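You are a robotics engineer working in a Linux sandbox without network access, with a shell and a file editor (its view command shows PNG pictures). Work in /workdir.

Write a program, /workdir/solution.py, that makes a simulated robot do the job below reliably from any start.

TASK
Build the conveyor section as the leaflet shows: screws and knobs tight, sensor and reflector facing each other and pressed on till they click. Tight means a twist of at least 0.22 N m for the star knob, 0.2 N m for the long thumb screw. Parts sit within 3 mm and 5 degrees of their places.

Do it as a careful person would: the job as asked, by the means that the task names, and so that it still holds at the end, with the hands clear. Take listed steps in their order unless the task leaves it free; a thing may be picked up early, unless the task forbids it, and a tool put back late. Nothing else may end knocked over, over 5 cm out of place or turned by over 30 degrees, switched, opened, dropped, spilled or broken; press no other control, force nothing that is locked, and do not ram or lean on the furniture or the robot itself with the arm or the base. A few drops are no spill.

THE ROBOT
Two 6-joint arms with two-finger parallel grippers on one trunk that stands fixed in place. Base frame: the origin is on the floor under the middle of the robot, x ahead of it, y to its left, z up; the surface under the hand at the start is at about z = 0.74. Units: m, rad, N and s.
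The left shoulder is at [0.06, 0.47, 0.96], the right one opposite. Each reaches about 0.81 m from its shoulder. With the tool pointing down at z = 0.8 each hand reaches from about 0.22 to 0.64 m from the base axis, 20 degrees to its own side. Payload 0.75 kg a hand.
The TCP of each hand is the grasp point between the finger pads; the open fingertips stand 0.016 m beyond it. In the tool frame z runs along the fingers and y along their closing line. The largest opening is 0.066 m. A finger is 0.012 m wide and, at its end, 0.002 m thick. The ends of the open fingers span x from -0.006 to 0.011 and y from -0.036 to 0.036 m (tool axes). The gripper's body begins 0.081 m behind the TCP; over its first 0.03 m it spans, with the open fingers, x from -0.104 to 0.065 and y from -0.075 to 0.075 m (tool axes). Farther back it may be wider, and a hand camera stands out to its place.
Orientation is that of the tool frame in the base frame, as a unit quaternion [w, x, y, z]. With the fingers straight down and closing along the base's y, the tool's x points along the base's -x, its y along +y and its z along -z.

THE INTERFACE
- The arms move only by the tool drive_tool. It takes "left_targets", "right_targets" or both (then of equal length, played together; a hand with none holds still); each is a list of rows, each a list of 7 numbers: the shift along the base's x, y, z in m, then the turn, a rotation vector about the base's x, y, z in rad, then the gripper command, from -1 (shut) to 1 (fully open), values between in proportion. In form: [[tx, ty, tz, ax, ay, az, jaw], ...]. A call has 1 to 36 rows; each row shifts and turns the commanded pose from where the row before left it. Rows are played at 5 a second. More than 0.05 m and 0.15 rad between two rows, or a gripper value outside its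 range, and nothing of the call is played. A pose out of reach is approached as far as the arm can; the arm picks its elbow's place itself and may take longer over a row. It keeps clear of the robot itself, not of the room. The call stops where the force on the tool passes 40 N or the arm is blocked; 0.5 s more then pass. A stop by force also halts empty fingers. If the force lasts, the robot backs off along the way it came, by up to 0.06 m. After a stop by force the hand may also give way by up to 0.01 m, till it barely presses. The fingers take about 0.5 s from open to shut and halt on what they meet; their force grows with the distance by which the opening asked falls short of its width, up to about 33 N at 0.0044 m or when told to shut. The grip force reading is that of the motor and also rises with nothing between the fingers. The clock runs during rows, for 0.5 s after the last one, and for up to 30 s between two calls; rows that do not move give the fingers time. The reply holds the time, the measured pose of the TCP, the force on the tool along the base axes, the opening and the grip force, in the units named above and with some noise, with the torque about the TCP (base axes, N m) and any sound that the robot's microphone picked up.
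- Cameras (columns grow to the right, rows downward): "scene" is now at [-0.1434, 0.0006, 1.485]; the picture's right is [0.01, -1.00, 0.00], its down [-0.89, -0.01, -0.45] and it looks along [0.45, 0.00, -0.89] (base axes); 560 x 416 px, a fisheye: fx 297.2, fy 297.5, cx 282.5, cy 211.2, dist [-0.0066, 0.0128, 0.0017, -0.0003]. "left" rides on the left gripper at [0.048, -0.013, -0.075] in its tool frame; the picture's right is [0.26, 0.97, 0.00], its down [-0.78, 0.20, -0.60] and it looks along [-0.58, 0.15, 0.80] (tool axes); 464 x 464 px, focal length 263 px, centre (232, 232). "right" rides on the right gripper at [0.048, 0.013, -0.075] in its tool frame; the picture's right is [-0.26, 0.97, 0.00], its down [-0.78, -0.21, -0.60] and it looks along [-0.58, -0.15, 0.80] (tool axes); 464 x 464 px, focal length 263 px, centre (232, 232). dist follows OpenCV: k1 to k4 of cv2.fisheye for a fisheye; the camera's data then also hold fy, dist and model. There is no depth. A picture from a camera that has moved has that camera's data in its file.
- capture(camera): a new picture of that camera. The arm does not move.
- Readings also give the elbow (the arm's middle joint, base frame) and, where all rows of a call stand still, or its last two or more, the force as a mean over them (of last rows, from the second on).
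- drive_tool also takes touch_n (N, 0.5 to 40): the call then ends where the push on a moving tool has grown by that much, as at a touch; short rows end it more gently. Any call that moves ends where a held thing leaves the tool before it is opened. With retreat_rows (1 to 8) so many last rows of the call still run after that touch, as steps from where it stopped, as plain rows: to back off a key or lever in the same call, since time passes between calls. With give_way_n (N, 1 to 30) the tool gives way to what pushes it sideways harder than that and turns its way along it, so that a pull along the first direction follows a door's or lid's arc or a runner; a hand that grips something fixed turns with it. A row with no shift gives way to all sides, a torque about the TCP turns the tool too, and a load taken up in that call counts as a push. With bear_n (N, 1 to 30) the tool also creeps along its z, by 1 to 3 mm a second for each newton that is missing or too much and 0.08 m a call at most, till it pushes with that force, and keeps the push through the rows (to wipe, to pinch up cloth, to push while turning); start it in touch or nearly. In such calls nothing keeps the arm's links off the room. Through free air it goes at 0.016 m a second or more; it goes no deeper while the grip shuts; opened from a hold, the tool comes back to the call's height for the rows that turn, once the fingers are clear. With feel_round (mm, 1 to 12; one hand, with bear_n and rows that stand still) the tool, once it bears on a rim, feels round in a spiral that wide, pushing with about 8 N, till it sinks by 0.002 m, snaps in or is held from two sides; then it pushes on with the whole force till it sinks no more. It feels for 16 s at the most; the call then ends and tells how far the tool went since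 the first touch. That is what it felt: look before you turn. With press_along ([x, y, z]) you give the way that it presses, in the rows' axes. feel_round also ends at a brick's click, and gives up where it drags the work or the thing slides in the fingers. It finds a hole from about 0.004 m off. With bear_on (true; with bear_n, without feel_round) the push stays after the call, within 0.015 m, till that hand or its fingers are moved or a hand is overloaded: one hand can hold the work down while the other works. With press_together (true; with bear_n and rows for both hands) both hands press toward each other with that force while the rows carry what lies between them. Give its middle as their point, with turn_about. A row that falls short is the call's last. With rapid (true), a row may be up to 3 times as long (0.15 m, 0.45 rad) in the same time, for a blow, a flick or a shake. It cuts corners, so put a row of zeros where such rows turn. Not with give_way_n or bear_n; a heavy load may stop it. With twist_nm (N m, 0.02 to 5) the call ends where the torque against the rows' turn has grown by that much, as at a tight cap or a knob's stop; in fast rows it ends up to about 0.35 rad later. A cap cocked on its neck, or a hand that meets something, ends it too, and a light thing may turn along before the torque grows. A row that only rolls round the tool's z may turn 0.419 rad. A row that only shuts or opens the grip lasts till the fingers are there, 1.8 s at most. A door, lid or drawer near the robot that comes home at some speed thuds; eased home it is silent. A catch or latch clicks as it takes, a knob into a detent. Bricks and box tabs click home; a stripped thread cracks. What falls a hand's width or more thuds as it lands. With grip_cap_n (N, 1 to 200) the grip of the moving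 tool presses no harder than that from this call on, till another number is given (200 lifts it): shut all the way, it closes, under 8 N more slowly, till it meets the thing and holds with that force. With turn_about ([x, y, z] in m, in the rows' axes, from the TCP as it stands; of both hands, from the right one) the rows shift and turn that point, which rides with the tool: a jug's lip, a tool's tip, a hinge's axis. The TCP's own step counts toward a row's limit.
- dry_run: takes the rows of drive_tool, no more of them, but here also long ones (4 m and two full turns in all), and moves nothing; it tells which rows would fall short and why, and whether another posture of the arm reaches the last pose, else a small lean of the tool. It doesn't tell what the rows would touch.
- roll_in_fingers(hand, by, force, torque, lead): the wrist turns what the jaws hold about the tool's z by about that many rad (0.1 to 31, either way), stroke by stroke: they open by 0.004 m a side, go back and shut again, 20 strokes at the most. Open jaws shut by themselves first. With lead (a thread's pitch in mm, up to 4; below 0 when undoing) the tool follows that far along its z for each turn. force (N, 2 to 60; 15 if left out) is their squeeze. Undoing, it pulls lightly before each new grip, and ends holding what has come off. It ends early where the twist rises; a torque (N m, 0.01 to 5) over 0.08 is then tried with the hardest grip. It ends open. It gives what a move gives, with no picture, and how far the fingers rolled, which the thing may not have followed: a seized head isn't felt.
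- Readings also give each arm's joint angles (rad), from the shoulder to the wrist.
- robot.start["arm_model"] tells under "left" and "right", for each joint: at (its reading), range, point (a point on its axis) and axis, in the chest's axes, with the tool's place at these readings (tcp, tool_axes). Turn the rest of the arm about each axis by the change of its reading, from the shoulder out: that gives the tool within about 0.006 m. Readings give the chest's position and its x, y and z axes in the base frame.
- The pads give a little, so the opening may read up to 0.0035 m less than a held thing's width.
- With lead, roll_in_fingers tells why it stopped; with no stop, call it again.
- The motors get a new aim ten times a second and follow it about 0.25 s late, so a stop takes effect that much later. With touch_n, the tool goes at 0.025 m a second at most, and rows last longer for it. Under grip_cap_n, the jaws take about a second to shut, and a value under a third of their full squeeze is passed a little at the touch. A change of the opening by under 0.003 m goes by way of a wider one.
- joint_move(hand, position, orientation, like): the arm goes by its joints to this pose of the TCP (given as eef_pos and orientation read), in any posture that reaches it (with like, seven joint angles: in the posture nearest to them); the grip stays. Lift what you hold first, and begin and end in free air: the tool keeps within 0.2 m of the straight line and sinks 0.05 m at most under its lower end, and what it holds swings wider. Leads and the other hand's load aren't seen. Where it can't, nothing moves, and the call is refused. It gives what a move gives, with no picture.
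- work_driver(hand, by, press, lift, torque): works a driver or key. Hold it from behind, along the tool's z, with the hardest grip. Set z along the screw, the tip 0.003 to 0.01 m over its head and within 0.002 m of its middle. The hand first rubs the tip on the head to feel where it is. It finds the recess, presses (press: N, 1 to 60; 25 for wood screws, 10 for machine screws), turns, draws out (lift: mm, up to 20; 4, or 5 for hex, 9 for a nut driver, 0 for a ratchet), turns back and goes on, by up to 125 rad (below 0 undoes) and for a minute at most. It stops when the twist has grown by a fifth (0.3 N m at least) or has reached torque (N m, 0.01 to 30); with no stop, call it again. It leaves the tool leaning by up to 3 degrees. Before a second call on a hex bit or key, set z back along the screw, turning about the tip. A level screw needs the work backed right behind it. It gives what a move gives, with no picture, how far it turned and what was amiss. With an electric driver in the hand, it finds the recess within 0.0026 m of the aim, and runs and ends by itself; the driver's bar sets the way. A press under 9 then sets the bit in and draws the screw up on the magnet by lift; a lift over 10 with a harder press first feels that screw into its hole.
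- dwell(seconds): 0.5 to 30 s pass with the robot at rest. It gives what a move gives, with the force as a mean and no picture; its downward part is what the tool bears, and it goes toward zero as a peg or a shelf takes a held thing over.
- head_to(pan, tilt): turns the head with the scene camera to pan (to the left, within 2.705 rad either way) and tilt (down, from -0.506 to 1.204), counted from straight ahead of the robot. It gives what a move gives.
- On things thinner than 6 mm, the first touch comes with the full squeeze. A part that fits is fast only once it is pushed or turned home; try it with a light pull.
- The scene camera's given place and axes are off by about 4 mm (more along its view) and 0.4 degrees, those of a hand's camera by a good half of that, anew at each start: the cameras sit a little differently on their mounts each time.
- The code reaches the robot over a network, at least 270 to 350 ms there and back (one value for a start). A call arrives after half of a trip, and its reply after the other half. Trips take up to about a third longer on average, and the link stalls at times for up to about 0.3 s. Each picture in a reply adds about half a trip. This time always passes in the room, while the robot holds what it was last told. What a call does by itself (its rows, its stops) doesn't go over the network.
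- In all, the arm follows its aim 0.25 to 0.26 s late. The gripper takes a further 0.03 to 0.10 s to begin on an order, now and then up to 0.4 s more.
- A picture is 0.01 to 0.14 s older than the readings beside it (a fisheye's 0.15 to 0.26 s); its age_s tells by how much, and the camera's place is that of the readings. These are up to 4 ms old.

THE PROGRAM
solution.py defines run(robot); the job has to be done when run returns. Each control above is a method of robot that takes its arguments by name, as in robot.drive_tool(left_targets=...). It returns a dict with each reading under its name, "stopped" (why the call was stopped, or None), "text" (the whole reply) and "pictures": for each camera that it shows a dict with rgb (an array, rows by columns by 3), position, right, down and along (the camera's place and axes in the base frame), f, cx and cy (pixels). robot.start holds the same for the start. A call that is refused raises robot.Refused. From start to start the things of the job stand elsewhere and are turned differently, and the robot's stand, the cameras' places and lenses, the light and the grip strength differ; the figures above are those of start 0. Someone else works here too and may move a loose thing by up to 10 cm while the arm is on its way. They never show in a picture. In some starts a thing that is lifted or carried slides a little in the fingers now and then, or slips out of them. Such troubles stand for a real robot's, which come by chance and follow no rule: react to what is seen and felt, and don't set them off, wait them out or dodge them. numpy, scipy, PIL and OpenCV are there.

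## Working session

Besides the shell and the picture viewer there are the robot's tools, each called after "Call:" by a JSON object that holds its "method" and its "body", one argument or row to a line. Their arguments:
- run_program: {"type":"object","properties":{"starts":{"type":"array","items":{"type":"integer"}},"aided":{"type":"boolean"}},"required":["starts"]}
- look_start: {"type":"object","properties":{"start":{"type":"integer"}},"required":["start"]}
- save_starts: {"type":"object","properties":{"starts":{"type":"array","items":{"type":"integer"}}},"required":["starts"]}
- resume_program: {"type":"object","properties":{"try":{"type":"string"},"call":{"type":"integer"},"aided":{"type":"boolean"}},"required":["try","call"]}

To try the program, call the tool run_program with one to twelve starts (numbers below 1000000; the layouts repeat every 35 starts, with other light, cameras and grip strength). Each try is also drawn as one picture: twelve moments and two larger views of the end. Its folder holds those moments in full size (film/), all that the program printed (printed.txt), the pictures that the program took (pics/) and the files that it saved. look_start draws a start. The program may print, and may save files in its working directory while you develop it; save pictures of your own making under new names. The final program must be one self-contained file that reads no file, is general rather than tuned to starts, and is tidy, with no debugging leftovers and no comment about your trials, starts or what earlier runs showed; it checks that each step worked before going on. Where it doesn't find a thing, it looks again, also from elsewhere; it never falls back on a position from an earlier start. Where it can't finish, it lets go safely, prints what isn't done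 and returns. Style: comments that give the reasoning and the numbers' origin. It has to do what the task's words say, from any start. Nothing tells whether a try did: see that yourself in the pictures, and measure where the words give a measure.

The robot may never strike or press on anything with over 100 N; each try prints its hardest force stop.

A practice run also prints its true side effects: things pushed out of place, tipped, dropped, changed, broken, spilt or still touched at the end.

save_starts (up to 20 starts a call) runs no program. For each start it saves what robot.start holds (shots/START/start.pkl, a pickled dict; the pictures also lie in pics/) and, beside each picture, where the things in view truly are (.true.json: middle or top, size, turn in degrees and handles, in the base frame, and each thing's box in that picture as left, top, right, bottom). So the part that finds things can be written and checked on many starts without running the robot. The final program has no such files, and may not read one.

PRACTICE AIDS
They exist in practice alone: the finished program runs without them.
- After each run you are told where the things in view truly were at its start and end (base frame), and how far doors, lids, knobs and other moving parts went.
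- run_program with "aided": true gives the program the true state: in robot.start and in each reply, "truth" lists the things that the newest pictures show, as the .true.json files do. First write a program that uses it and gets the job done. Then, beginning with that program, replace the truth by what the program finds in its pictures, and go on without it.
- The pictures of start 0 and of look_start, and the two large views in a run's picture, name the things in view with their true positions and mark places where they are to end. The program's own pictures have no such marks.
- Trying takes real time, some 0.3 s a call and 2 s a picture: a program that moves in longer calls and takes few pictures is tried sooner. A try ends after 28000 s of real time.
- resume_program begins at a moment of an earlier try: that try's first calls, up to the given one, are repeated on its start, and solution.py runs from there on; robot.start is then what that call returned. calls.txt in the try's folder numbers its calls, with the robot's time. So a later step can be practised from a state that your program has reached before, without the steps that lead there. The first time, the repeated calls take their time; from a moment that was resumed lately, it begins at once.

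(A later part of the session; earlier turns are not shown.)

```bash
cd /workdir; cat src/p8_job.py
```

```text
# ---------------------------------------------------------------- the job

# seat: the part's pose on the frame, as in the leaflet. entry: how far above it the part first meets its hole's rim.
Place = namedtuple("Place", "name kind seat entry")
PITCH = 1.25 * MM  # both threads are M8
STROKE = 2.85  # the wrist turns from minus to plus this angle
UPRIGHT_REACH = 0.582
STIFFNESS = 80  # of the joints, in N m per rad
RAIL_TOP = WALL_TOP + 22


def leaflet_places(far):
    """All places in the leaflet's order. far is the sign of the frame's y on the side away from the robot."""
    across = rot(EZ * 90 * DEG)
    sides = ((far, "far"), (-far, "near"))
    places = [Place(f"roller {k + 1}", ROLLER, at(x, 0, AXLE_Z, across), 0.0143) for k, x in enumerate(SLOTS[::far])]
    places += [Place("end stop", STOP, at(HOLE_X, 0, PLATE_TOP), 0)]
    places += [Place(f"{name} thumb screw", SCREW, at(HOLE_X, m * HOLE_Y, PLATE_TOP), 0.008) for m, name in sides]
    places += [Place(f"{name} rail", RAIL, at(STUD, m * WALL_Y, WALL_TOP), 0.034) for m, name in sides]
    places += [Place(f"{name} star knob", KNOB, at(STUD, m * WALL_Y, STUD_TOP - 1.5), 0.0015) for m, name in sides]
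    eyes = {-1: Place("light sensor", SENSOR, at(SENSOR_PIN, -WALL_Y, RAIL_TOP, across), 0.012),
            1: Place("reflector", REFLECTOR, at(SENSOR_PIN, WALL_Y, RAIL_TOP, across.T), 0.012)}
    return places + [eyes[m] for m, _ in sides]


def dragged(F, site, step):
    """The frame's poses while a point of it is drawn by step over the table. It turns about its centre of
    friction, 20 mm toward the end plate, like a body whose feet are 0.15 m from there (fitted to trial pulls)."""
    poses = [F]
    for _ in range(5):
        centre = carry(F, (0.02, 0, 0))
        n = np.cross(EZ, carry(F, site) - centre)
        slide = step / 5 - n * (n @ step / 5) / (0.15 ** 2 + n @ n)
        F = shifted(swivelled(F, centre, EZ * (n @ slide) / 0.15 ** 2), slide)
        poses.append(F)
    return poses


def drag_force(poses, grasp):
    """The frame begins to slide at 15 to 19 N."""
    return 15 * unit((poses[-1] @ grasp - poses[0] @ grasp)[:3, 3])


class Job(Hands):
    def __init__(self, robot):
        super().__init__(Rig(robot))
        self.places, self.fitted, self.tight = [], {}, set()  # fitted and tight go by the places' names

    # -- step 1: the frame

    def awkwardness(self, F, owners):
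        """What a pose of the frame costs in handovers, and how far the screws and knobs are beyond an upright hand."""
        points = carry(F, [place.seat[:3, 3] for place in self.places])[:, :2]
        reach = np.array([np.linalg.norm(points - arm.shoulder[:2], axis=1) for arm in self.arms])
        own = reach[owners, np.arange(len(points))]
        turned = np.array([place.kind in (SCREW, KNOB) for place in self.places])
        limits = np.array([UPRIGHT_REACH if place.kind is KNOB else 0.68 for place in self.places])
        return ramp(own - limits, -0.03, 0).sum(), reach.min(0)[turned].max() - UPRIGHT_REACH

    def plan_pull(self):
        """The pull that brings the screws and studs within reach of an upright hand with the least ado:
        (arm, grasp, the frame's poses on the way, the loose parts that have to go first)."""
        F = self.rig.frame
        loose = [t for t in self.things if t.seat is None]
        fixed = GRID[self.blocked() | cells_under((t.shape, t.T) for t in loose if t.kind in (BLOCK, LEAFLET, ROLLER))][::3]
        fixed = fixed[(np.abs(fixed - F[:2, 3]) < (0.4, 0.45)).all(1)]
        fixed = fixed[(np.abs((fixed - F[:2, 3]) @ F[:2, :2]) > FRAME.bounds[1][:2] + 0.008).any(1)]
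        skins = [(t, carry(t.T, t.shape.skin)[:, :2]) for t in loose if t.kind not in (BLOCK, LEAFLET, ROLLER)]

        def touches(poses, points, margin):
            return any((np.abs((points - T[:2, 3]) @ T[:2, :2]) < FRAME.bounds[1][:2] + margin).all(1).any() for T in poses)

        owners = self.owners()
        wall = -WALL_Y * np.sign(F[0, 1])
        options = []
        for u, dx, dy in product((-123, -73, -23, 27, 77, 108), np.arange(-0.24, 0.03, 0.01), np.arange(-0.18, 0.181, 0.012)):
            site = np.array([u, wall, 35]) * MM  # the pads are below the slots
            poses = dragged(F, site, np.array([dx, dy, 0]))
            handovers, beyond = self.awkwardness(poses[-1], owners)
            askew = abs(wrap(2 * heading(poses[-1]) + math.pi)) / 2
            options.append((handovers + 200 * max(beyond + 0.012, 0) + 8 * math.hypot(dx, dy) + 6 * askew, site, poses))
        best = (np.inf,)
        for cost, site, poses in sorted(options, key=lambda o: o[0]):
            if cost > best[0]:
                break
            if touches(poses[1:], fixed, 0.007):
                continue
            in_way = [t for t, points in skins if touches(poses[1:], points, 0.008) or touches(poses[-1:], points, 0.015)]
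            cost += 1.5 * len(in_way) + 1.5 * touches(poses[-1:], fixed, 0.018)
            for arm, yaw, lean in product(self.arms, (0, 180), range(-42, 43, 7)) if cost < best[0] else ():
                R = rot(EZ * yaw * DEG) @ DOWN @ rot(EY * lean * DEG)
                grasp = pose(R, site - R @ PAD)
                strains = [strain(arm, raised(T @ grasp, up)) for T in (F, poses[-1]) for up in (0, 0.04)]
                if None in strains:
                    continue
                J = forward(arm.shoulder, inverse(arm.shoulder, F @ grasp))[1][:3]
                total = cost + 0.5 * max(strains) + 25 * norm(J @ J.T @ drag_force(poses, grasp)) / STIFFNESS
                solids = [(t.shape, t.T) for t in self.things if t not in in_way] + [(FRAME, F)]
                if total < best[0] and hand_clearance(F @ grasp, 0.04, solids) > 0.002:
                    best = (total, arm, grasp, poses, in_way)
        if len(best) == 1 or self.awkwardness(best[3][-1], owners)[1] > self.awkwardness(F, owners)[1] - 0.003:
            raise Trouble("there is no room to bring the frame within reach")
        say("pull", "%.1f" % best[0], best[1].side, best[2][:3, 3], F[:2, 3], "to", best[3][-1][:2, 3], "%.0f" % (heading(best[3][-1]) / DEG), self.awkwardness(best[3][-1], owners), [t.name for t in best[4]])
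        return best[1:]

    def owners(self):
        """For each place, the index of the arm on whose side its part lies. Rails can go to either side."""
        owners = []
        for place in self.places:
            ys = [t.centre[1] for t in self.things if t.kind is place.kind]
            owners.append(int(np.mean(ys) < 0) if ys and place.kind is not RAIL else 0)
        return owners

    def pull(self, arm, grasp, poses):
        self.use(arm)
        arm.set_jaws(0.04)
        self.go(arm, raised(poses[0] @ grasp, 0.045))
        seen = self.sight_frame(self.look(arm))
        if seen is None:
            raise Trouble("the frame is no longer where it was")
        arm.settle(raised(seen @ grasp, 0.045), 0.002)
        stopped = arm.move(seen @ grasp, 0.06)
        if stopped or abs(arm.grip(0) - 0.021) > 0.005:
            raise Trouble("the fingers did not get hold of the frame's wall")
        arm.grip_width = arm.width()
        # The soft joints have to be aimed ahead to bring up the force, and further if the frame still falls short.
        force = drag_force(poses, grasp)
        stops = [inverse(arm.shoulder, T @ grasp) for T in poses]
        aims = stops[:1] + [q + force @ forward(arm.shoulder, q)[1][:3] / STIFFNESS for q in stops]
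        for _ in range(2):
            path = [a + (b - a) * s for a, b in zip(aims, aims[1:]) for s in np.arange(1, 5) / 4]
            stopped = arm.follow(path + path[-1:], free=False)
            short = gap(poses[-1] @ grasp, arm.tool())[:3] @ unit(force)
            say("  pulled", stopped, mmdeg(gap(arm.tool(), poses[-1] @ grasp)), arm.reading("wrist_force"))
            if stopped or short < 0.008:
                break
            aims = [aims[-1], inverse(arm.shoulder, shifted(forward(arm.shoulder, aims[-1])[0], short * unit(force)))]
        reached = min(poses, key=lambda T: norm(gap(arm.tool(), T @ grasp)[:3]))
        self.rig.frame_moved(0.009, 0.05, shifted(reached, gap(arm.tool(), reached @ grasp)[:3] * (1, 1, 0)))
        self.let_go(arm, 0.05 * EZ)
        self.check_frame()
        say("  frame", self.rig.frame[:2, 3], "%.1f" % (heading(self.rig.frame) / DEG), self.awkwardness(self.rig.frame, self.owners()))

    def bring_frame_near(self):
        """Screws and knobs can only be turned by an upright hand, which does not reach as far as the frame stands."""
        for _ in range(5):
            if self.awkwardness(self.rig.frame, self.owners())[1] < 0:
                return
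            arm, grasp, poses, in_way = self.plan_pull()
            for thing in sorted(in_way, key=lambda t: t.centre[0]):
                self.inspect(thing)
                goal = poses[-1] @ next(p.seat for p in self.places if p.kind is thing.kind)
                shoulder = self.nearest_arm(goal[:3, 3]).shoulder[:2]
                self.shift(thing, [(cost + 3 * abs(np.clip(norm(T[:2, 3] - shoulder), 0.3, 0.48) - norm(T[:2, 3] - shoulder))
                                    + 0.3 * norm(T[:2, 3] - thing.centre[:2]), T)
                                   for cost, T in self.free_places(thing, swept(poses, 0.02))])
            self.pull(arm, grasp, poses)
        raise Trouble("the frame could not be brought within reach")

    # -- steps 2 to 7: what all parts have in common

    def align(self, arm, seat, rise):
        """Holds the part over its seat, seeing both in one picture. Gives the tool's pose for the part when seated."""
        goal, checked = None, False
        for _ in range(4):
            if goal is None:
                self.go(arm, raised(self.rig.frame @ seat @ inv(arm.held), rise + 0.004))
            seen = self.sight_frame(self.see_held(arm))
            if seen is None and not checked:
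                self.rig.frame_moved(0.006, 0.02)
                self.go(arm, viewpoint(arm, self.rig.frame[:3, 3], 0.3))
                if self.sight_frame(self.see_held(arm)) is None:
                    raise Trouble("the frame is no longer where it was")
                goal, checked = None, True
                continue
            seen = self.rig.frame if seen is None else seen
            last, goal = goal, seen @ seat @ inv(arm.held)
            say("  align", mmdeg(gap(seen @ seat, arm.tool() @ arm.held)), "lean %.0f" % (angle_between(goal[:3, 2], -EZ) / DEG))
            arm.settle(raised(goal, rise + 0.002 * (last is None)), 0.7 * MM, 2)
            if last is not None and norm(gap(goal, last)[:3]) < 1.2 * MM:
                break
        if goal is None:
            raise Trouble("the frame could not be made out")
        return goal

    def landings(self, arm, goal, entry, count, exact=False):
        """Sets the held part down on its rim again and again, and yields the tool's offset from the goal each time.
        The joints stick, so it lands a millimetre or so off its aim and cannot be slid. The readings tell where it
        landed, and the next aim is the likeliest spot that is left. With exact, stray landings are not yielded."""
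        steps = np.arange(-4, 4.1, 0.25) * MM
        spots = np.stack(np.meshgrid(steps, steps), -1).reshape(-1, 2)
        odds, bias = np.exp(-0.5 * (spots ** 2).sum(1) / (1.2 * MM) ** 2), np.zeros(2)
        for k in range(count):
            aim = spots[np.argmax(odds)]
            target = shifted(goal, np.r_[aim + bias, entry])
            stopped = arm.follow([inverse(arm.shoulder, raised(target, z * MM)) for z in (4, 4, 2, 0, -2.5, -5)], free=False)
            if stopped or not arm.holds():
                raise Trouble(f"the {arm.thing.name} could not be set down ({stopped or 'it slipped'})")
            error = gap(arm.tool(), goal)[:3]
            say("   peck", k, aim / MM, mmdeg(gap(arm.tool(), goal)))
            bias += 0.4 * (aim - error[:2])
            if not exact or norm(aim - error[:2]) < (0.6 + 0.06 * k) * MM:
                yield error
                odds *= 1 - 0.85 * np.exp(-0.5 * ((spots - error[:2]) ** 2).sum(1) / (0.7 * MM) ** 2)

    def insert(self, arm, seat, entry):
        """Gets the held part into its holes and down on its seat. Gives the tool's pose there."""
        for _ in range(3):
            goal = self.align(arm, seat, entry + 0.003)
            for error in self.landings(arm, goal, entry, 10):
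                if error[2] < entry - 0.003:
                    goal = shifted(goal, error * (1, 1, 0))
                    arm.move(raised(goal, -0.003), 0.03, free=False)
                    say("  down", mmdeg(gap(arm.tool(), goal)), arm.reading("wrist_force"))
                    if gap(arm.tool(), goal)[2] < 0.003 and arm.holds():
                        return goal
                    break
            arm.move(raised(goal, entry + 0.006), 0.04, free=False)
            arm.reset_aim()
            self.rig.frame_moved(0.0015, 0.005)
        raise Trouble(f"the {arm.thing.name} would not go into its place")

    def see_seated(self, arm, thing, seat):
        """Measures a released part against the frame in one picture; gives its pose on the frame."""
        thing.seat = seat
        self.rig.frame_moved(0.001, 0.003)
        for attempt in range(2):
            view = self.look_at(thing.kind, self.rig.frame @ seat, 0.2, arm) if attempt else self.look(arm)
            seen = self.sight_frame(view)
            thing.T = (self.rig.frame if seen is None else seen) @ seat
            found = max((fit(view, thing.shape, T, spread((2.5, 2.5, 1.5), (2, 2, 4)))
                         for T in spins(thing.T, EZ, range(0, 72, 9) if thing.kind is KNOB else [0])), key=lambda f: f.score)
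            self.rig.note("seated " + thing.name, view, found, thing)
            if found.score > 0.5 * arm.keenness:
                return seat @ inv(thing.T) @ found.T
        self.lose(thing)

    def fit_part(self, place):
        if self.missing(place.kind) and not self.spare_parts(place.kind):
            self.seek([place.kind])
        spare = self.spare_parts(place.kind)
        if not spare:
            raise Trouble(f"no {place.kind.name} was found")
        goal = self.rig.frame @ place.seat
        thing = min(spare, key=lambda t: norm(t.centre - goal[:3, 3]))
        if place.kind is ROLLER and self.nearest_arm(thing.centre) is not self.nearest_arm(goal[:3, 3]):
            # A roller for a slot that its hand cannot reach is passed on by way of a nearer slot.
            nearer = [self.fitted[p.name] for p in self.places[:self.places.index(place)]]
            thing = next((t for t in [thing] + nearer[::-1] if self.plan(t, t.T, goal, self.arms, limit=5)), thing)
            self.fitted = {name: t for name, t in self.fitted.items() if t is not thing}
        arm = self.fetch(thing, place.seat, upright=place.kind is KNOB)
        seat = inv(self.rig.frame) @ self.best_goal(arm, self.rig.frame @ place.seat)
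        {STOP: self.lay_stop, SCREW: self.stand_screw, KNOB: self.start_knob,
         SENSOR: self.press_on, REFLECTOR: self.press_on}.get(place.kind, self.drop_in)(arm, thing, seat, place.entry)
        self.fitted[place.name] = thing

    def spare_parts(self, kind):
        return [t for t in self.things if t.kind is kind and t not in self.fitted.values()]

    # -- and what is their own

    def drop_in(self, arm, thing, seat, entry):
        """Rollers and rails."""
        self.insert(arm, seat, entry)
        self.let_go(arm)
        self.see_seated(arm, thing, seat)

    def lay_stop(self, arm, thing, seat, entry):
        """Nothing guides the stop, and the screws need its holes over the threads."""
        goal = self.align(arm, seat, 0.004)
        next(self.landings(arm, goal, entry, 14, exact=True), None)
        self.let_go(arm)
        thing.seat = self.see_seated(arm, thing, seat)
        thing.seat[2] = seat[2]
        off = max(norm((carry(thing.seat, hole) - carry(seat, hole))[:2]) for hole in np.outer((-1, 1), EY) * HOLE_Y * MM)
        say("  stop off %.1f" % (off / MM))
        thing.seat = flat(*thing.seat[:2, 3], heading(thing.seat), seat[2, 3])
        if off > 1.6 * MM:
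            raise Trouble(f"the end stop came to lie {off / MM:.1f} mm off its holes")

    def stand_screw(self, arm, thing, seat, entry):
        """The screw stands in the stop's hole until it is gripped anew from above."""
        hole = carry(self.fitted["end stop"].seat, (0, seat[1, 3], 0))
        seat = pose(seat[:3, :3], (hole + seat[:3, 3]) / 2)
        self.insert(arm, seat, entry)
        self.let_go(arm, -0.035 * arm.tool()[:3, 2])
        self.see_seated(arm, thing, seat)

    def start_knob(self, arm, thing, seat, entry):
        """The knob would fall off the stud, so it is held until a light pull shows that the thread has caught."""
        seat = min(spins(seat, EZ, range(0, 360, 4)),
                   key=lambda S: abs(inverse(arm.shoulder, self.rig.frame @ S @ inv(arm.held))[5] + STROKE - 0.1))
        for _ in range(2):
            goal = self.align(arm, seat, entry + 0.004)
            for error in self.landings(arm, goal, entry, 8, exact=True):
                stopped = arm.roll(STROKE, twist_nm=0.3)
                arm.reset_aim()
                low = arm.tool()
                arm.follow([inverse(arm.shoulder, raised(low, z * MM)) for z in (3, 6, 6)], free=False)
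                say("   knob", stopped, mmdeg(gap(low, goal))[:3], "pull", mmdeg(gap(arm.tool(), low))[:3], arm.reading("wrist_force"), self.rig.heard.strip())
                caught = gap(arm.tool(), low)[2] < 2.5 * MM
                arm.reset_aim()
                if caught:
                    arm.grip(arm.grip_width + SPARE)
                    arm.thing, thing.seat = None, raised(seat, -PITCH)
                    return
                arm.roll(inverse(arm.shoulder, goal)[5])
        raise Trouble("the star knob's thread would not catch")

    def press_on(self, arm, thing, seat, entry):
        """The sensor and the reflector. They are never pulled at, since a light pull takes them off again."""
        self.rig.heard = ""
        goal = self.insert(arm, seat, entry)
        for depth in (6, 10, 15):
            if "snap" not in self.rig.heard:
                arm.follow([inverse(arm.shoulder, raised(goal, -depth * MM))] * 2, free=False)
        if "snap" not in self.rig.heard:
            raise Trouble(f"the {thing.name} did not click")
        self.let_go(arm)
        turn = gap(self.see_seated(arm, thing, seat), seat)[5]
        say("  eye", self.rig.heard.split(), "%.1f" % (turn / DEG))
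        if "pop" in self.rig.heard.rpartition("snap")[2] or abs(turn) > 4 * DEG:
            raise Trouble(f"the {thing.name} is not fast and square on its pin")

    def tighten(self, place):
        """Turns a screw or knob stroke by stroke until the twist is well over what the task asks."""
        thing = self.fitted[place.name]
        height, width, travel = (0.064, 0.025, 0.008) if thing.kind is SCREW else (0.0195, 0.035, 0.0085)
        axis = self.rig.frame @ thing.seat
        arm = self.nearest_arm(axis[:3, 3])
        self.use(arm)

        def upright(z, turn):
            T = pose(rot(EZ * (arm.azimuth(axis[:3, 3]) - turn)) @ DOWN, np.r_[axis[:2, 3], z + height + PAD[2]])
            return T

        z, lowest = axis[2, 3], (self.rig.frame @ place.seat)[2, 3] - travel
        if norm(gap(arm.tool(), upright(z, 0))[:3]) > 0.01:
            arm.set_jaws(width + SPARE)
            self.go(arm, raised(upright(z, -STROKE), 0.03))
            axis = self.rig.frame @ self.see_seated(arm, thing, thing.seat)
            arm.settle(raised(upright(z, -STROKE), 0.03), 1.2 * MM, 2)
            arm.move(upright(z, -STROKE), 0.06)
        stops = 0
        for stroke in range(14):
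            arm.grip(width + SPARE)
            arm.roll(-STROKE)
            arm.reset_aim()
            arm.settle(upright(z, -STROKE), 1.2 * MM, 2)
            reading, start, idle = arm.grip(0), arm.joints()[5], arm.twist()
            if abs(reading + 0.0015 - width) > 0.005:
                raise Trouble(f"the grip on the {thing.name} closed to {reading / MM:.0f} mm")
            arm.follow([inverse(arm.shoulder, raised(arm.tool(), -0.002))], free=False)
            stopped = arm.roll(start + 0.6, 0.05, twist_nm=0.35) if stops else arm.roll(STROKE, twist_nm=0.3)
            turned = arm.joints()[5] - start
            z = max(z - PITCH * turned / (2 * math.pi), lowest)
            thing.seat[2, 3] = z - TABLE
            say("%6.1f stroke" % self.rig.last["t"], stroke, "w %.1f" % (reading / MM), "turned %.2f" % turned, idle, "%.2f" % arm.twist(), mmdeg(gap(arm.tool(), upright(z, 0)))[:3], arm.reading("wrist_force"), stopped and stopped[:40], self.rig.heard.strip())
            stops = stops + 1 if stopped else 0
            arm.reset_aim()
            if stops == 2:
                break
        arm.grip_width = width
        self.let_go(arm)
        if stops < 2:
            raise Trouble(f"the {thing.name} turns without getting tight")
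        self.see_seated(arm, thing, thing.seat)
        self.tight.add(place.name)

    # -- the order of things

    def prepare(self):
        for arm in self.arms:
            arm.reset_aim()
            self.park(arm)
        self.find_frame()
        from_head = self.rig.frame
        for arm in self.arms:
            self.calibrate(arm)
        self.head_fix = self.rig.frame @ inv(from_head)
        for thing in self.things:
            thing.T = self.head_fix @ thing.T
        self.places = leaflet_places(int(np.sign(self.rig.frame[0, 1])))
        self.seek(list(STOCK))

    def next_step(self):
        """The first thing in the leaflet's order that is not done: (its name, a method, its arguments), or None.
        Both screws are stood in their holes before either is tightened, while the stop can still shift."""
        if not self.places:
            return "finding the parts", self.prepare, ()
        self.fitted = {name: t for name, t in self.fitted.items() if t in self.things and t.seat is not None}
        for place in self.places:
            for earlier in self.places[:self.places.index(place)]:
                waits = earlier.kind is place.kind is SCREW and place.name not in self.fitted
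                if earlier.kind in (SCREW, KNOB) and earlier.name not in self.tight and not waits:
                    return f"tightening the {earlier.name}", self.tighten, (earlier,)
            if place.name not in self.fitted:
                if self.awkwardness(self.rig.frame, self.owners())[1] > 0.001:
                    return "bringing the frame near", self.bring_frame_near, ()
                return f"fitting the {place.name}", self.fit_part, (place,)
        return None

    def work(self):
        failures = {}
        while step := self.next_step():
            name, method, arguments = step
            checkpoint(self, name)
            try:
                method(*arguments)
            except Trouble as trouble:
                print(f"While {name}: {trouble}.")
                say("TROUBLE", name, trouble)
                failures[name] = failures.get(name, 0) + 1
                for _ in range(3):
                    try:
                        self.recover()
                        if "frame" in str(trouble) and self.places:
                            self.check_frame()
                        break
                    except Trouble as further:
                        print(f"Then: {further}.")
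                        say("TROUBLE then", further)
                if failures[name] == 4 or any(arm.thing for arm in self.arms):
                    break
        self.use(None)
        left = [p.name for p in self.places if p.name not in self.fitted or p.kind in (SCREW, KNOB) and p.name not in self.tight]
        print("The conveyor section is built." if self.places and not left else f"Not done: {', '.join(left) or 'anything'}.")


def run(robot):
    robot = Counted(robot)
    Job(robot).work()
```

```bash
cd /workdir; cat src/p5_robot.py src/p7_hands.py
```

```text
# ---------------------------------------------------------------- the arms

OPEN = 0.066
PLANAR = [0, 1, 5]  # the parts of a nudge that keep a thing flat on the table
UNEXPLAINED = np.linalg.inv(spread(0.4, (0.25, 0.25, 0.1)))  # what is left of a frame sighting after calibration


class Trouble(Exception):
    """A step has failed; its caller tries again or reports it."""


def finger_lines(width):
    """The straight edges of both fingers in the tool frame, fitted to hand-camera pictures at six openings."""
    s = Shape(3)
    for m in (-1, 1):
        y = width / MM / 2 + 0.12
        s.path((8.3, m * y, 15.9), (-1.9, m * y, 15.9), (-25.3, m * (y + 6.4), -50))
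        s.path((8.3, m * (y + 1), 15.9), (15.25, m * (y + 17.5), -20))
    return s


def finger_solids(width):
    """Corner points (tool frame) of each finger's wedge and of the block that carries it."""
    wedge = [(8.3, 0, 15.9), (-1.9, 0, 15.9), (8.3, 1, 15.9), (-30, 7.7, -63), (21, 31, -50), (21, 5, -50), (-30, 40, -63)]
    block = [(x, y, z) for y in (6, 48) for x, z in ((20, -41), (28, -47), (33, -54), (33, -60), (20, -66), (-12, -70))]
    return [(np.array(corners) * MM + (0, width / 2, 0)) * (1, m, 1) for m in (-1, 1) for corners in (wedge, block)]


class Arm:
    """One arm. Its joints read a few degrees off, sag and stick; this class takes and gives true poses."""

    def __init__(self, rig, side):
        self.rig, self.side = rig, side
        self.offset = np.zeros(6)  # true joint angles less their readings
        m = SIGN[side]
        self.told_shoulder = np.array([0.06, 0.47 * m, 0.96])
        self.shoulder = self.told_shoulder.copy()  # where it must be for the true joint angles to fit
        self.told_mount = at(47.7, -12.67 * m, -75.25, rot(EZ * (90 - 14.866 * m) * DEG) @ rot(EX * -36.664 * DEG))
        self.mount = self.told_mount  # the camera's true pose in the tool frame
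        self.mount_score = 0.4
        self.aim = None  # the joint angles that the commanded pose stands for
        self.jaw = 1.0
        self.thing = None  # the part that it holds
        self.held = self.gripped = None  # that part's pose in the tool frame: as last seen, and as first gripped
        self.origin = None  # where it was taken from
        self.grip_width = 0.0
        self.keenness = 0.6  # the score that a true fit reaches with this camera in this light
        self.trim = np.zeros((6, 2))  # per joint: corrections to the modelled sag and friction
        self.trim_spread = np.tile(np.diag([4e-3, 2e-3]) ** 2, (6, 1, 1))

    # -- what is read

    def reading(self, name):
        return np.array(self.rig.last[f"{self.side}_{name}"], float)

    def told_joints(self):
        """Joint readings, sharpened with the TCP reading, which has one more decimal."""
        m = -SIGN[self.side]
        q = self.reading("joint angles")[[0, 1, 3, 4, 5, 6]] * (m, 1, 1, m, 1, m)
        T, J = forward(self.told_shoulder, q)
        w, x, y, z = self.reading("orientation")
        told = pose(Rotation.from_quat([x, y, z, w]).as_matrix(), self.reading("eef_pos"))
        scale = np.repeat([1 / 5e-5, 1 / 6e-4], 3)
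        A = np.vstack([J * scale[:, None], np.eye(6) / 4e-4])
        return q + np.linalg.lstsq(A, np.r_[gap(told, T) * scale, np.zeros(6)], rcond=None)[0]

    def joints(self):
        return self.told_joints() + self.offset

    def tool(self):
        return forward(self.shoulder, self.joints())[0]

    def stretch(self, T):
        """Distance from shoulder to wrist; the straight arm has 0.606 m."""
        return norm(T[:3, 3] - HAND * T[:3, 2] - self.shoulder)

    def azimuth(self, point):
        return math.atan2(point[1] - self.shoulder[1], point[0] - self.shoulder[0])

    def width(self):
        return float(self.reading("gripper_width"))

    def look(self):
        view = View(self.rig.robot.capture(camera=self.side)["pictures"][self.side])
        view.told_joints = inverse(self.told_shoulder, view.T @ inv(self.told_mount))
        view.side, view.width = self.side, self.width()
        self.place_view(view)
        for solid in finger_solids(view.width):
            corners = view.pixels(carry(view.tool, solid)).clip(-2000, 2500)
            cv2.fillConvexPoly(view.blind, cv2.convexHull(corners.astype(np.int32)), 1)
        view.blind = cv2.dilate(view.blind, np.ones((7, 7), np.uint8))
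        return view

    def place_view(self, view):
        view.tool = forward(self.shoulder, view.told_joints + self.offset)[0]
        view.T = view.tool @ self.mount

    def find_mount(self, view):
        """Finds how the camera sits on the hand from where the fingers appear in its picture."""
        lines, blind = finger_lines(view.width), view.blind
        view.blind, view.T = np.zeros_like(blind), self.told_mount
        grid = np.arange(-3, 3.1, 0.75) * MM
        slides = np.array([(x, y, z) for x in grid for y in grid for z in grid[::2] * 1.3])
        best = slides[np.argmax(view.agreement(lines.points + slides[:, None], lines.tangents))]
        eye = self.told_mount[:3, 3]
        lines.points = lines.points - eye  # so that the fit turns about the camera
        found = fit(view, lines, pose(p=eye + best), spread(1.7, 0.2), pose(p=eye), (5, 3, 2, 1.5, 1.0, 1.0))
        if found.score > self.mount_score:
            self.mount, self.mount_score = inv(found.T @ pose(p=-eye)) @ self.told_mount, found.score
        view.blind = blind
        self.place_view(view)

    # -- moving

    def lag(self, q, way):
        """How far the aim must lie beyond q for the joints to get there going this way (-1 to 1 each).
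        Sag and friction are from slow to-and-fro moves at three reaches."""
        T = forward(self.shoulder, q)[0]
        out = norm((T[:3, 3] - 0.12 * T[:3, 2] - self.shoulder)[:2])
        sag = np.array([0, -0.041 * out, -0.0085, 0, 0, 0])
        friction = np.array([0.002 + 0.007 * out, 0.029 * out, 0.0085, 0.0015, 0.001, 0.0035])
        return sag + self.trim[:, 0] + way * (friction + self.trim[:, 1])

    def learn_lag(self, before, way):
        """A Kalman step on the trims from where the joints came to rest in free air."""
        q = self.told_joints()
        way = np.where(np.abs(q - before) > 0.002, np.where(np.abs(way) == 1, way, np.sign(q - before)), way)
        surprise = self.aim - q - self.lag(q + self.offset, way)
        self.trim_spread += np.diag([0.7e-3, 0.2e-3]) ** 2
        for j in np.flatnonzero(np.abs(way) == 1):
            h = np.array([1, way[j]])
            gain = self.trim_spread[j] @ h / (h @ self.trim_spread[j] @ h + 0.003 ** 2)
            self.trim[j] += gain * np.clip(surprise[j], -0.02, 0.02)
            self.trim_spread[j] -= np.outer(gain, h @ self.trim_spread[j])

    def reset_aim(self, q=None):
        """In free air: makes the commanded pose known again, by a joint move to about where the arm is."""
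        q = self.joints() if q is None else q
        self.aim = q - self.offset + self.lag(q, 0)
        T = forward(self.told_shoulder, self.aim)[0]
        x, y, z, w = Rotation.from_matrix(T[:3, :3]).as_quat()
        m = -SIGN[self.side]
        like = np.insert(self.aim * (m, 1, 1, m, 1, m), 2, 0)
        self.rig.call("joint_move", hand=self.side, position=T[:3, 3].tolist(), orientation=[w, x, y, z],
                      like=like.tolist())

    def rows(self, path):
        """Rows that lead through these true joint angles, with sag and friction allowed for."""
        rows, last, way = [], self.joints(), np.zeros(6)
        for q in path:
            # A joint that need not move is aimed at the middle of its friction, where it stays put.
            moving = np.abs(q - last) > 0.0012
            way = np.where(moving, np.sign(q - last), way)
            last = np.where(moving, q, last)
            aim = q - self.offset + self.lag(q, way)
            step = gap(forward(self.told_shoulder, aim)[0], forward(self.told_shoulder, self.aim)[0])
            count = math.ceil(max(norm(step[:3]) / 0.049, norm(step[3:]) / 0.147, 1))
            rows += [[*(step / count).tolist(), self.jaw]] * count
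            self.aim = aim
        return rows, way

    def play(self, rows, **options):
        """Plays rows and tells why they were stopped, if they were."""
        for k in range(0, len(rows), 36):
            stopped = self.rig.call("drive_tool", **{self.side + "_targets": rows[k:k + 36]}, **options)["stopped"]
            if stopped:
                self.aim = self.told_joints()
                return stopped
        return None

    def follow(self, path, free=True, **options):
        before = self.told_joints()
        rows, way = self.rows(path)
        stopped = self.play(rows, **options)
        if free and not stopped:
            self.learn_lag(before, way)
        return stopped

    def line(self, start, goal, speed):
        """Joint angles along a straight line of the tool, easing in and out."""
        d = gap(goal, start)
        count = math.ceil(max(norm(d[:3]) / (speed * 0.2), norm(d[3:]) / 0.1, 1))
        return [inverse(self.shoulder, nudged(start, d * s)) for s in ease(count)]

    def move(self, goal, speed=0.12, **options):
        return self.follow(self.line(self.tool(), goal, speed), **options)

    def settle(self, goal, within=0.8 * MM, tries=4):
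        """Corrects a short way until the TCP reads close to the goal."""
        for _ in range(tries):
            error = gap(goal, self.tool())
            if norm(error[:3]) < within and norm(error[3:]) < 0.5 * DEG:
                break
            self.move(goal)

    def route(self, goal, height):
        """Joint angles that lead up to a height, across by the joints (so within their ranges), and down."""
        start = self.tool()
        over = [raised(T, max(height - T[2, 3], 0)) for T in (start, goal)]
        a, b = (inverse(self.shoulder, T) for T in over)
        count = math.ceil(max(norm(over[1][:3, 3] - over[0][:3, 3]) / 0.04, np.abs(b - a).max() / 0.125, 1))
        across = []
        for s in ease(count):
            q = a + (b - a) * s
            T = forward(self.shoulder, q)[0]
            short = over[0][2, 3] * (1 - s) + over[1][2, 3] * s - T[2, 3]
            across.append(inverse(self.shoulder, raised(T, short)) if short > 0 else q)
        up, down = (self.line(A, B, 0.15) if abs(A[2, 3] - B[2, 3]) > 0.003 else [] for A, B in ((start, over[0]), (over[1], goal)))
        return up, across, down

    def set_jaws(self, width):
        """The opening that the fingers take during the next rows."""
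        self.jaw = float(np.clip(2 * width / OPEN - 1, -1, 1))

    def grip(self, width):
        self.set_jaws(width)
        self.play([[0] * 6 + [self.jaw]])
        return self.width()

    def holds(self):
        return self.thing is not None and self.width() > self.grip_width - 0.005

    def roll(self, to, step=0.42, **options):
        """Turns the last joint alone to this angle."""
        turn = to - self.offset[5] - self.aim[5]
        count = max(1, math.ceil(abs(turn) / step))
        axis = forward(self.told_shoulder, self.aim)[0][:3, 2]
        self.aim = self.aim + np.eye(6)[5] * turn
        return self.play([[0, 0, 0, *(axis * turn / count).tolist(), self.jaw]] * count, rapid=step > 0.147, **options)

    def twist(self):
        return float(self.reading("ft_torque") @ self.tool()[:3, 2])


def ease(count):
    """Shares of a move at the end of each row: full rows in the middle, shorter ones at both ends."""
    steps = np.ones(count) if count < 3 else np.r_[0.5, np.ones(count - 1), 0.4, 0.1]
    return np.cumsum(steps) / steps.sum()


class Rig:
    """Both arms, and a least-squares estimate of their errors from all sightings of the frame.
    Each arm has nine unknowns (six joint offsets and its shoulder's place); the frame has three
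    for each spell in which it stood still."""

    def __init__(self, robot):
        self.robot, self.last = robot, robot.start
        self.arms = {side: Arm(self, side) for side in SIGN}
        self.spells, self.sightings = [], []
        self.doubt = None
        self.heard = ""  # all sounds since this was last cleared

    def call(self, name, **arguments):
        try:
            self.last = getattr(self.robot, name)(**arguments)
        except self.robot.Refused as refusal:
            raise Trouble(f"a move was refused ({refusal})") from None
        self.heard += f" {self.last.get('heard') or ''}"
        return self.last

    @property
    def frame(self):
        return self.spells[-1]["pose"]

    def frame_moved(self, shift, turn, to=None):
        """Begins a new spell: the frame is now within these deviations of the given pose, or of its last."""
        self.spells.append(dict(pose=self.frame if to is None else to, expected=to,
                                weight=np.diag(np.array([shift, shift, turn]) ** -2)))
        self.solve()

    def effects(self, arm, told_joints, spell):
        """The camera's pose, and how the unknowns nudge the frame as seen by it against its estimate."""
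        tool, J = forward(arm.shoulder, told_joints + arm.offset)
        lever = np.eye(6)
        lever[:3, 3:] = np.cross(np.eye(3), self.spells[spell]["pose"][:3, 3] - tool[:3, 3]).T
        H, k = np.zeros((6, 18 + 3 * len(self.spells))), 9 * (arm.side == "right")
        H[:, k:k + 9] = np.c_[lever @ J, np.eye(6, 3)]
        H[PLANAR, 18 + 3 * spell + np.arange(3)] = -1
        return tool @ arm.mount, H

    def frame_prior(self, view):
        H = self.effects(self.arms[view.side], view.told_joints, len(self.spells) - 1)[1]
        return np.linalg.inv(H @ self.doubt @ H.T + UNEXPLAINED)

    def absorb(self, view, found):
        weight = found.sureness @ np.linalg.inv(np.eye(6) + UNEXPLAINED @ found.sureness)
        self.sightings.append((self.arms[view.side], view.told_joints, len(self.spells) - 1,
                               inv(view.T) @ found.T, weight))
        self.solve()
        self.arms[view.side].place_view(view)

    def solve(self):
        unknowns = np.eye(18 + 3 * len(self.spells))
        for _ in range(4):
            terms = []  # (residual, its derivative by the unknowns, weight)
            for k, arm in zip((0, 9), self.arms.values()):
                # Seen in practice: the wrist joints read off by degrees, the others by under one,
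                # and in front of the shoulder the TCP still lies within a few millimetres of its reading.
                terms.append((arm.offset, unknowns[k:k + 6], np.diag((np.array([1, 0.6, 0.7, 3, 3, 3]) * DEG) ** -2)))
                ahead = pose(DOWN, (0.45, arm.told_shoulder[1], 0.8))
                T, J = forward(arm.shoulder, inverse(arm.told_shoulder, ahead) + arm.offset)
                terms.append((gap(T, ahead)[:3], np.c_[J[:3], np.eye(3)] @ unknowns[k:k + 9], np.eye(3) / 0.005 ** 2))
            for k, spell in enumerate(self.spells):
                H, expected = unknowns[18 + 3 * k:21 + 3 * k], spell["expected"]
                if expected is None:
                    H, expected = H - unknowns[15 + 3 * k:18 + 3 * k], self.spells[k - 1]["pose"]
                terms.append((gap(spell["pose"], expected)[PLANAR], H, spell["weight"]))
            for arm, told_joints, k, seen, weight in self.sightings:
                camera, H = self.effects(arm, told_joints, k)
                terms.append((gap(camera @ seen, self.spells[k]["pose"]), H, weight))
            self.doubt = np.linalg.inv(sum(H.T @ W @ H for _, H, W in terms))
            step = -self.doubt @ sum(H.T @ W @ r for r, H, W in terms)
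            for k, arm in zip((0, 9), self.arms.values()):
                arm.offset, arm.shoulder = arm.offset + step[k:k + 6], arm.shoulder + step[k + 6:k + 9]
            for spell, (x, y, turn) in zip(self.spells, step[18:].reshape(-1, 3)):
                spell["pose"] = nudged(spell["pose"], np.array([x, y, 0, 0, 0, turn]))
            if np.abs(step).max() < 2e-4:
                break


# ---------------------------------------------------------------- picking and placing

# approach: the tool's pose in the frame of the part as it lies; opening: of the fingers as they come down.
Plan = namedtuple("Plan", "cost arm grasp approach opening")
Origin = namedtuple("Origin", "tool part on_frame")


def strain(arm, T):
    """How awkward a tool pose is for the arm, or None if it cannot take it."""
    reach = arm.stretch(T)
    if not 0.22 < reach < 0.598:
        return None
    q = inverse(arm.shoulder, T)
    if (q < JOINT_LOW + 0.15).any() or (q > JOINT_HIGH - 0.15).any() or abs(q[3]) > 1.9 or q[4] < 0.25:
        return None
    return (angle_between(T[:3, 2], -EZ) / 0.6) ** 2 + (max(reach - 0.57, 0) / 0.025) ** 2 + (q[5] / 4) ** 2


def easiest(arm, options, solids, limit=np.inf):
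    """Of options (tool pose, opening, cost) the easiest that the hand can come down to, as (cost, index), or None."""
    ranked = []
    for k, (T, _, extra) in enumerate(options):
        low = strain(arm, T)
        high = None if low is None else strain(arm, raised(T, 0.035))
        if high is not None:
            ranked.append((max(low, high) + extra, k))
    best = None
    for cost, k in sorted(ranked):
        if cost < limit:
            T, opening, _ = options[k]
            room = hand_clearance(T, opening, solids)
            if room > 1.5 * MM:
                room = min([room] + [hand_clearance(raised(T, up), opening, solids) for up in (0.012, 0.025, 0.04)])
            cost += max(0.0, 1 - room / 0.005)
            if room > 1.5 * MM and cost < limit:
                limit, best = cost, (cost, k)
    return best


def approaches(kind, T, grasp):
    """The ways to come at a lying part for a grasp, as options for easiest()."""
    opening = grasp.width + SPARE
    if kind is ROLLER:
        T = pose(rot(EZ * heading(T)), T[:3, 3])
    if kind in (ROLLER, SCREW):
        return [(S @ grasp.tool, opening, 0) for S in spins(T, EX if kind is ROLLER else EZ, range(-36, 37, 6))]
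    if kind is KNOB:
        return [(S @ grasp.tool, opening, 0) for S in spins(T, EZ, range(0, 360, 24))]
    # Far out the hand may have to come at a part askew; the closing fingers then swivel it on the table.
    skews = {STOP: (0, -20, 20, -40, 40), RAIL: (0,)}.get(kind, (0, -22, 22))
    pads = carry(T @ grasp.tool, PAD)
    return [(swivelled(T @ grasp.tool, pads, EZ * skew * DEG), opening + abs(skew) * 0.5 * MM, abs(skew) / 10) for skew in skews]


class Hands(Bench):
    """The picking up, carrying and setting down of parts."""

    def plan(self, thing, start, goal, arms, upright=False, limit=np.inf):
        """The easiest way to take a part from one pose to another in one grip, or None."""
        solids, goals, best = self.solids(thing), thing.kind.alike(goal), None
        for arm, grasp in product(arms, sorted(thing.kind.grasps, key=lambda g: abs(g.lean))):
            if upright and grasp.lean:
                continue
            left = (best.cost if best else limit) - grasp.cost
            options = approaches(thing.kind, start, grasp)
            first = easiest(arm, options, solids, left)
            last = first and easiest(arm, [(G @ grasp.tool, grasp.width + SPARE, 0) for G in goals], solids, left - first[0])
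            if last:
                T, opening, _ = options[first[1]]
                best = Plan(first[0] + last[0] + grasp.cost, arm, grasp, inv(start) @ T, opening)
        return best

    def pick(self, thing, plan):
        arm, grasp = plan.arm, plan.grasp
        self.use(arm)
        arm.set_jaws(plan.opening)
        top = carry(thing.T, thing.shape.skin)[:, 2].max()
        rise = top + 0.008 - carry(thing.T @ plan.approach, hand_points(round(plan.opening / MM))[0])[:, 2].min()
        self.go(arm, raised(thing.T @ plan.approach, rise))
        if not self.locate(self.look(arm, thing), thing, 0.003, [0]):
            self.lose(thing)
        goal = thing.T @ plan.approach
        arm.settle(raised(goal, rise))
        if arm.move(goal, speed=0.05):
            raise Trouble(f"the fingers met something on the way down to the {thing.name}")
        arm.settle(goal, 1.5 * MM, 1)
        held = inv(arm.tool()) @ goal @ inv(grasp.tool)
        held[1, 3] -= carry(held @ grasp.tool, PAD)[1]  # the pads centre it
        reading = arm.grip(0)
        say("  grip %.1f of %.1f" % (reading / MM, grasp.width / MM), mmdeg(gap(arm.tool(), goal)))
        if abs(reading + 0.0015 - grasp.width) > 0.005:
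            raise Trouble(f"the grip on the {thing.name} closed to {reading / MM:.0f} mm")
        arm.thing, arm.held, arm.gripped, arm.grip_width = thing, held, held, reading
        arm.origin = Origin(arm.tool(), thing.T, thing.seat is not None)
        thing.seat = None
        arm.move(raised(arm.tool(), 0.02), speed=0.05)
        self.see_held(arm)

    def see_held(self, arm):
        """Measures how a part sits in the fingers. It stays centred between the pads, but can slide and swing."""
        thing = arm.thing
        if not arm.holds():
            raise Trouble(f"the {thing.name} slipped out of the fingers")
        view = self.look(arm, thing)
        axes, pads, expected = view.tool[:3, :3], carry(view.tool, PAD), view.tool @ arm.gripped
        lever = np.eye(6)
        lever[:3, 3:] = -np.cross(np.eye(3), expected[:3, 3] - pads).T
        tight, loose = (lever.T @ spread(shift, turn, axes) @ lever for shift, turn in
                        (((1, 0.5, 0.4), (0.3, 0.5, 1)), ((4, 0.5, 4), (0.3, 8, 1))))
        found = max((fit(view, thing.shape, T, tight, reaches=(10, 7, 5, 3, 2, 1.5, 1.5))
                     for T in spins(expected, EZ, range(0, 72, 9) if thing.kind is KNOB else [0])), key=lambda f: f.score)
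        steps = np.arange(-10, 10.1, 1.25) * MM
        slides = np.array([axes @ (x, 0, z) for x in steps for z in steps])
        starts = []
        for swing in np.arange(-18, 18.1, 1.5) * DEG:
            T = swivelled(found.T, pads, axes[:, 1] * swing)
            points, tangents = view.edges(thing.shape, T)
            if len(points) >= 12:
                some = slice(None, None, 1 + len(points) // 120)
                scores = view.agreement(points[some] + slides[:, None], tangents[some])
                starts.append((scores.max(), shifted(T, slides[np.argmax(scores)])))
        slid = max((fit(view, thing.shape, T, loose, reaches=(4, 3, 2, 1.5, 1.5))
                    for _, T in sorted(starts, key=lambda s: -s[0])[:4]), key=lambda f: f.score, default=Fit(None))
        thing.T = expected
        say("   slid? %.2f %.2f" % (found.score, slid.score), slid.count, slid.count and mmdeg(gap(inv(view.tool) @ slid.T, arm.gripped)))
        if slid.score > found.score + 0.12 and slid.count > 0.7 * found.count:
            found, arm.gripped = slid, inv(view.tool) @ slid.T
        self.rig.note("held " + thing.name, view, found, thing)
        if found.score > 0.4 * arm.keenness:
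            thing.T = found.T
        arm.held = inv(view.tool) @ thing.T
        view.screens = view.screens + [(thing.shape, thing.T)]
        return view

    def best_goal(self, arm, goal):
        """Of the poses that come to the same as the goal, the one that is easiest for the held part."""
        goals = arm.thing.kind.alike(goal)
        options = [(G @ inv(arm.held), arm.grip_width + SPARE, 0) for G in goals]
        choice = easiest(arm, options, self.solids(arm.thing)) or easiest(arm, options, [])
        if not choice:
            raise Trouble(f"the {arm.thing.name} cannot be brought there as it now sits in the fingers")
        return goals[choice[1]]

    def let_go(self, arm, back=0.04 * EZ):
        """Takes the load off the arm first, or it would spring as the fingers open."""
        arm.reset_aim()
        arm.grip(arm.grip_width + SPARE)
        arm.thing = None
        arm.move(shifted(arm.tool(), back), speed=0.06, free=False)
        arm.reset_aim()

    def set_down(self, arm, tool, goal, on_frame):
        """Lowers the held part, with the tool at about this pose, till it rests as it would at its goal."""
        thing = arm.thing
        self.go(arm, raised(tool, 0.015))
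        self.see_held(arm)
        bottom, lowest = (carry(T, thing.shape.skin)[:, 2].min() for T in (goal, tool @ arm.held))
        tool = shifted(tool, np.r_[(carry(goal, thing.shape.middle) - carry(tool @ arm.held, thing.shape.middle))[:2], bottom - lowest])
        arm.settle(raised(tool, 0.006), 1.2 * MM, 2)
        arm.move(raised(tool, -0.004), speed=0.03, free=False)
        say("  set down", mmdeg(gap(arm.tool() @ arm.held, goal)))
        thing.T = righted(thing.kind, shifted(goal, gap(arm.tool(), tool)[:3] * (1, 1, 0)))
        thing.seat = inv(self.rig.frame) @ thing.T if on_frame else None
        self.let_go(arm)

    def shift(self, thing, places, onward=lambda T: True):
        """Moves a part to the first of these places (cost, pose) that it can be taken to and on from."""
        tried = []
        for _, T in sorted(places, key=lambda p: p[0]):
            if len(tried) < 40 and all(norm(gap(T, other) * (1, 1, 1, 0, 0, 0.08)) > 0.035 for other in tried):
                tried.append(T)
                plan = self.plan(thing, thing.T, T, self.arms)
                if plan and onward(T):
                    say("shift", thing.name, T[:3, 3], "%.0f" % (heading(T) / DEG), plan.arm.side, "%.2f" % plan.cost, len(tried))
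                    self.pick(thing, plan)
                    goal = self.best_goal(plan.arm, T)
                    return self.set_down(plan.arm, goal @ inv(plan.arm.held), goal, on_frame=T[2, 3] > TABLE + 0.03)
        raise Trouble(f"no place was found to put the {thing.name} down")

    def fetch(self, thing, seat, upright=False):
        """Gets a part into a hand that can bring it to its seat, if need be by way of a place in between."""
        goal = self.rig.frame @ seat
        self.inspect(thing)
        plan = self.plan(thing, thing.T, goal, self.arms, upright)
        if plan is None or plan.cost > 6:
            places = [(0, self.rig.frame @ rail.seat @ at(x, 0, 22)) for rail in self.things for x in (-50, 50)
                      if thing.kind is KNOB and rail.kind is RAIL and rail.seat is not None]
            places += self.free_places(thing, swept([self.rig.frame], 0.02))
            ends = [self.nearest_arm(point).shoulder[:2] for point in (thing.centre, goal[:3, 3])]
            places = [(cost + max(norm(T[:2, 3] - ends[0]), norm(T[:2, 3] - ends[1]) + 0.08 * upright, 0.42)
                       + 0.1 * norm(T[:2, 3] - goal[:2, 3]), T) for cost, T in places]
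            limit = plan.cost - 1 if plan else np.inf
            self.shift(thing, places, lambda T: self.plan(thing, T, goal, self.arms, upright, limit))
            self.inspect(thing, self.nearest_arm(goal[:3, 3]))
            plan = self.plan(thing, thing.T, goal, self.arms, upright)
            if plan is None:
                raise Trouble(f"neither hand can bring the {thing.name} to its place")
        say("plan", thing.name, plan.arm.side, "%.2f" % plan.cost, plan.grasp.lean, "%.0f" % (plan.opening / MM))
        self.pick(thing, plan)
        return plan.arm

    def recover(self):
        """After a trouble: puts back what is still held, and gets the hand open and clear."""
        arm = self.busy
        if arm is None:
            return
        thing = arm.thing
        arm.reset_aim()
        if arm.holds():
            arm.move(raised(arm.tool(), 0.04), speed=0.06, free=False)
            arm.reset_aim()
            return self.set_down(arm, *arm.origin)
        fell = arm.tool()
        arm.grip_width = max(arm.width(), arm.grip_width)
        self.let_go(arm)
        if thing:
            self.things.remove(thing)
            self.take_stock(self.look_at(KNOB, flat(*fell[:2, 3]), 0.36))


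def righted(kind, T):
    """The same pose of a round part, turned about its axis to the way it is taken to lie."""
    if kind in (ROLLER, SCREW):
        return max(spins(T, EX if kind is ROLLER else EZ, range(0, 360, 2)), key=lambda S: S[2, :3] @ kind.rest[2, :3])
    return T


def swept(poses, margin):
    """The cells that the frame covers at any of these poses."""
    cells = np.zeros(GRID.shape[:2], bool)
    for T in poses:
        cells |= (np.abs((GRID - T[:2, 3]) @ T[:2, :2]) < FRAME.bounds[1][:2] + margin).all(2)
    return cells
```

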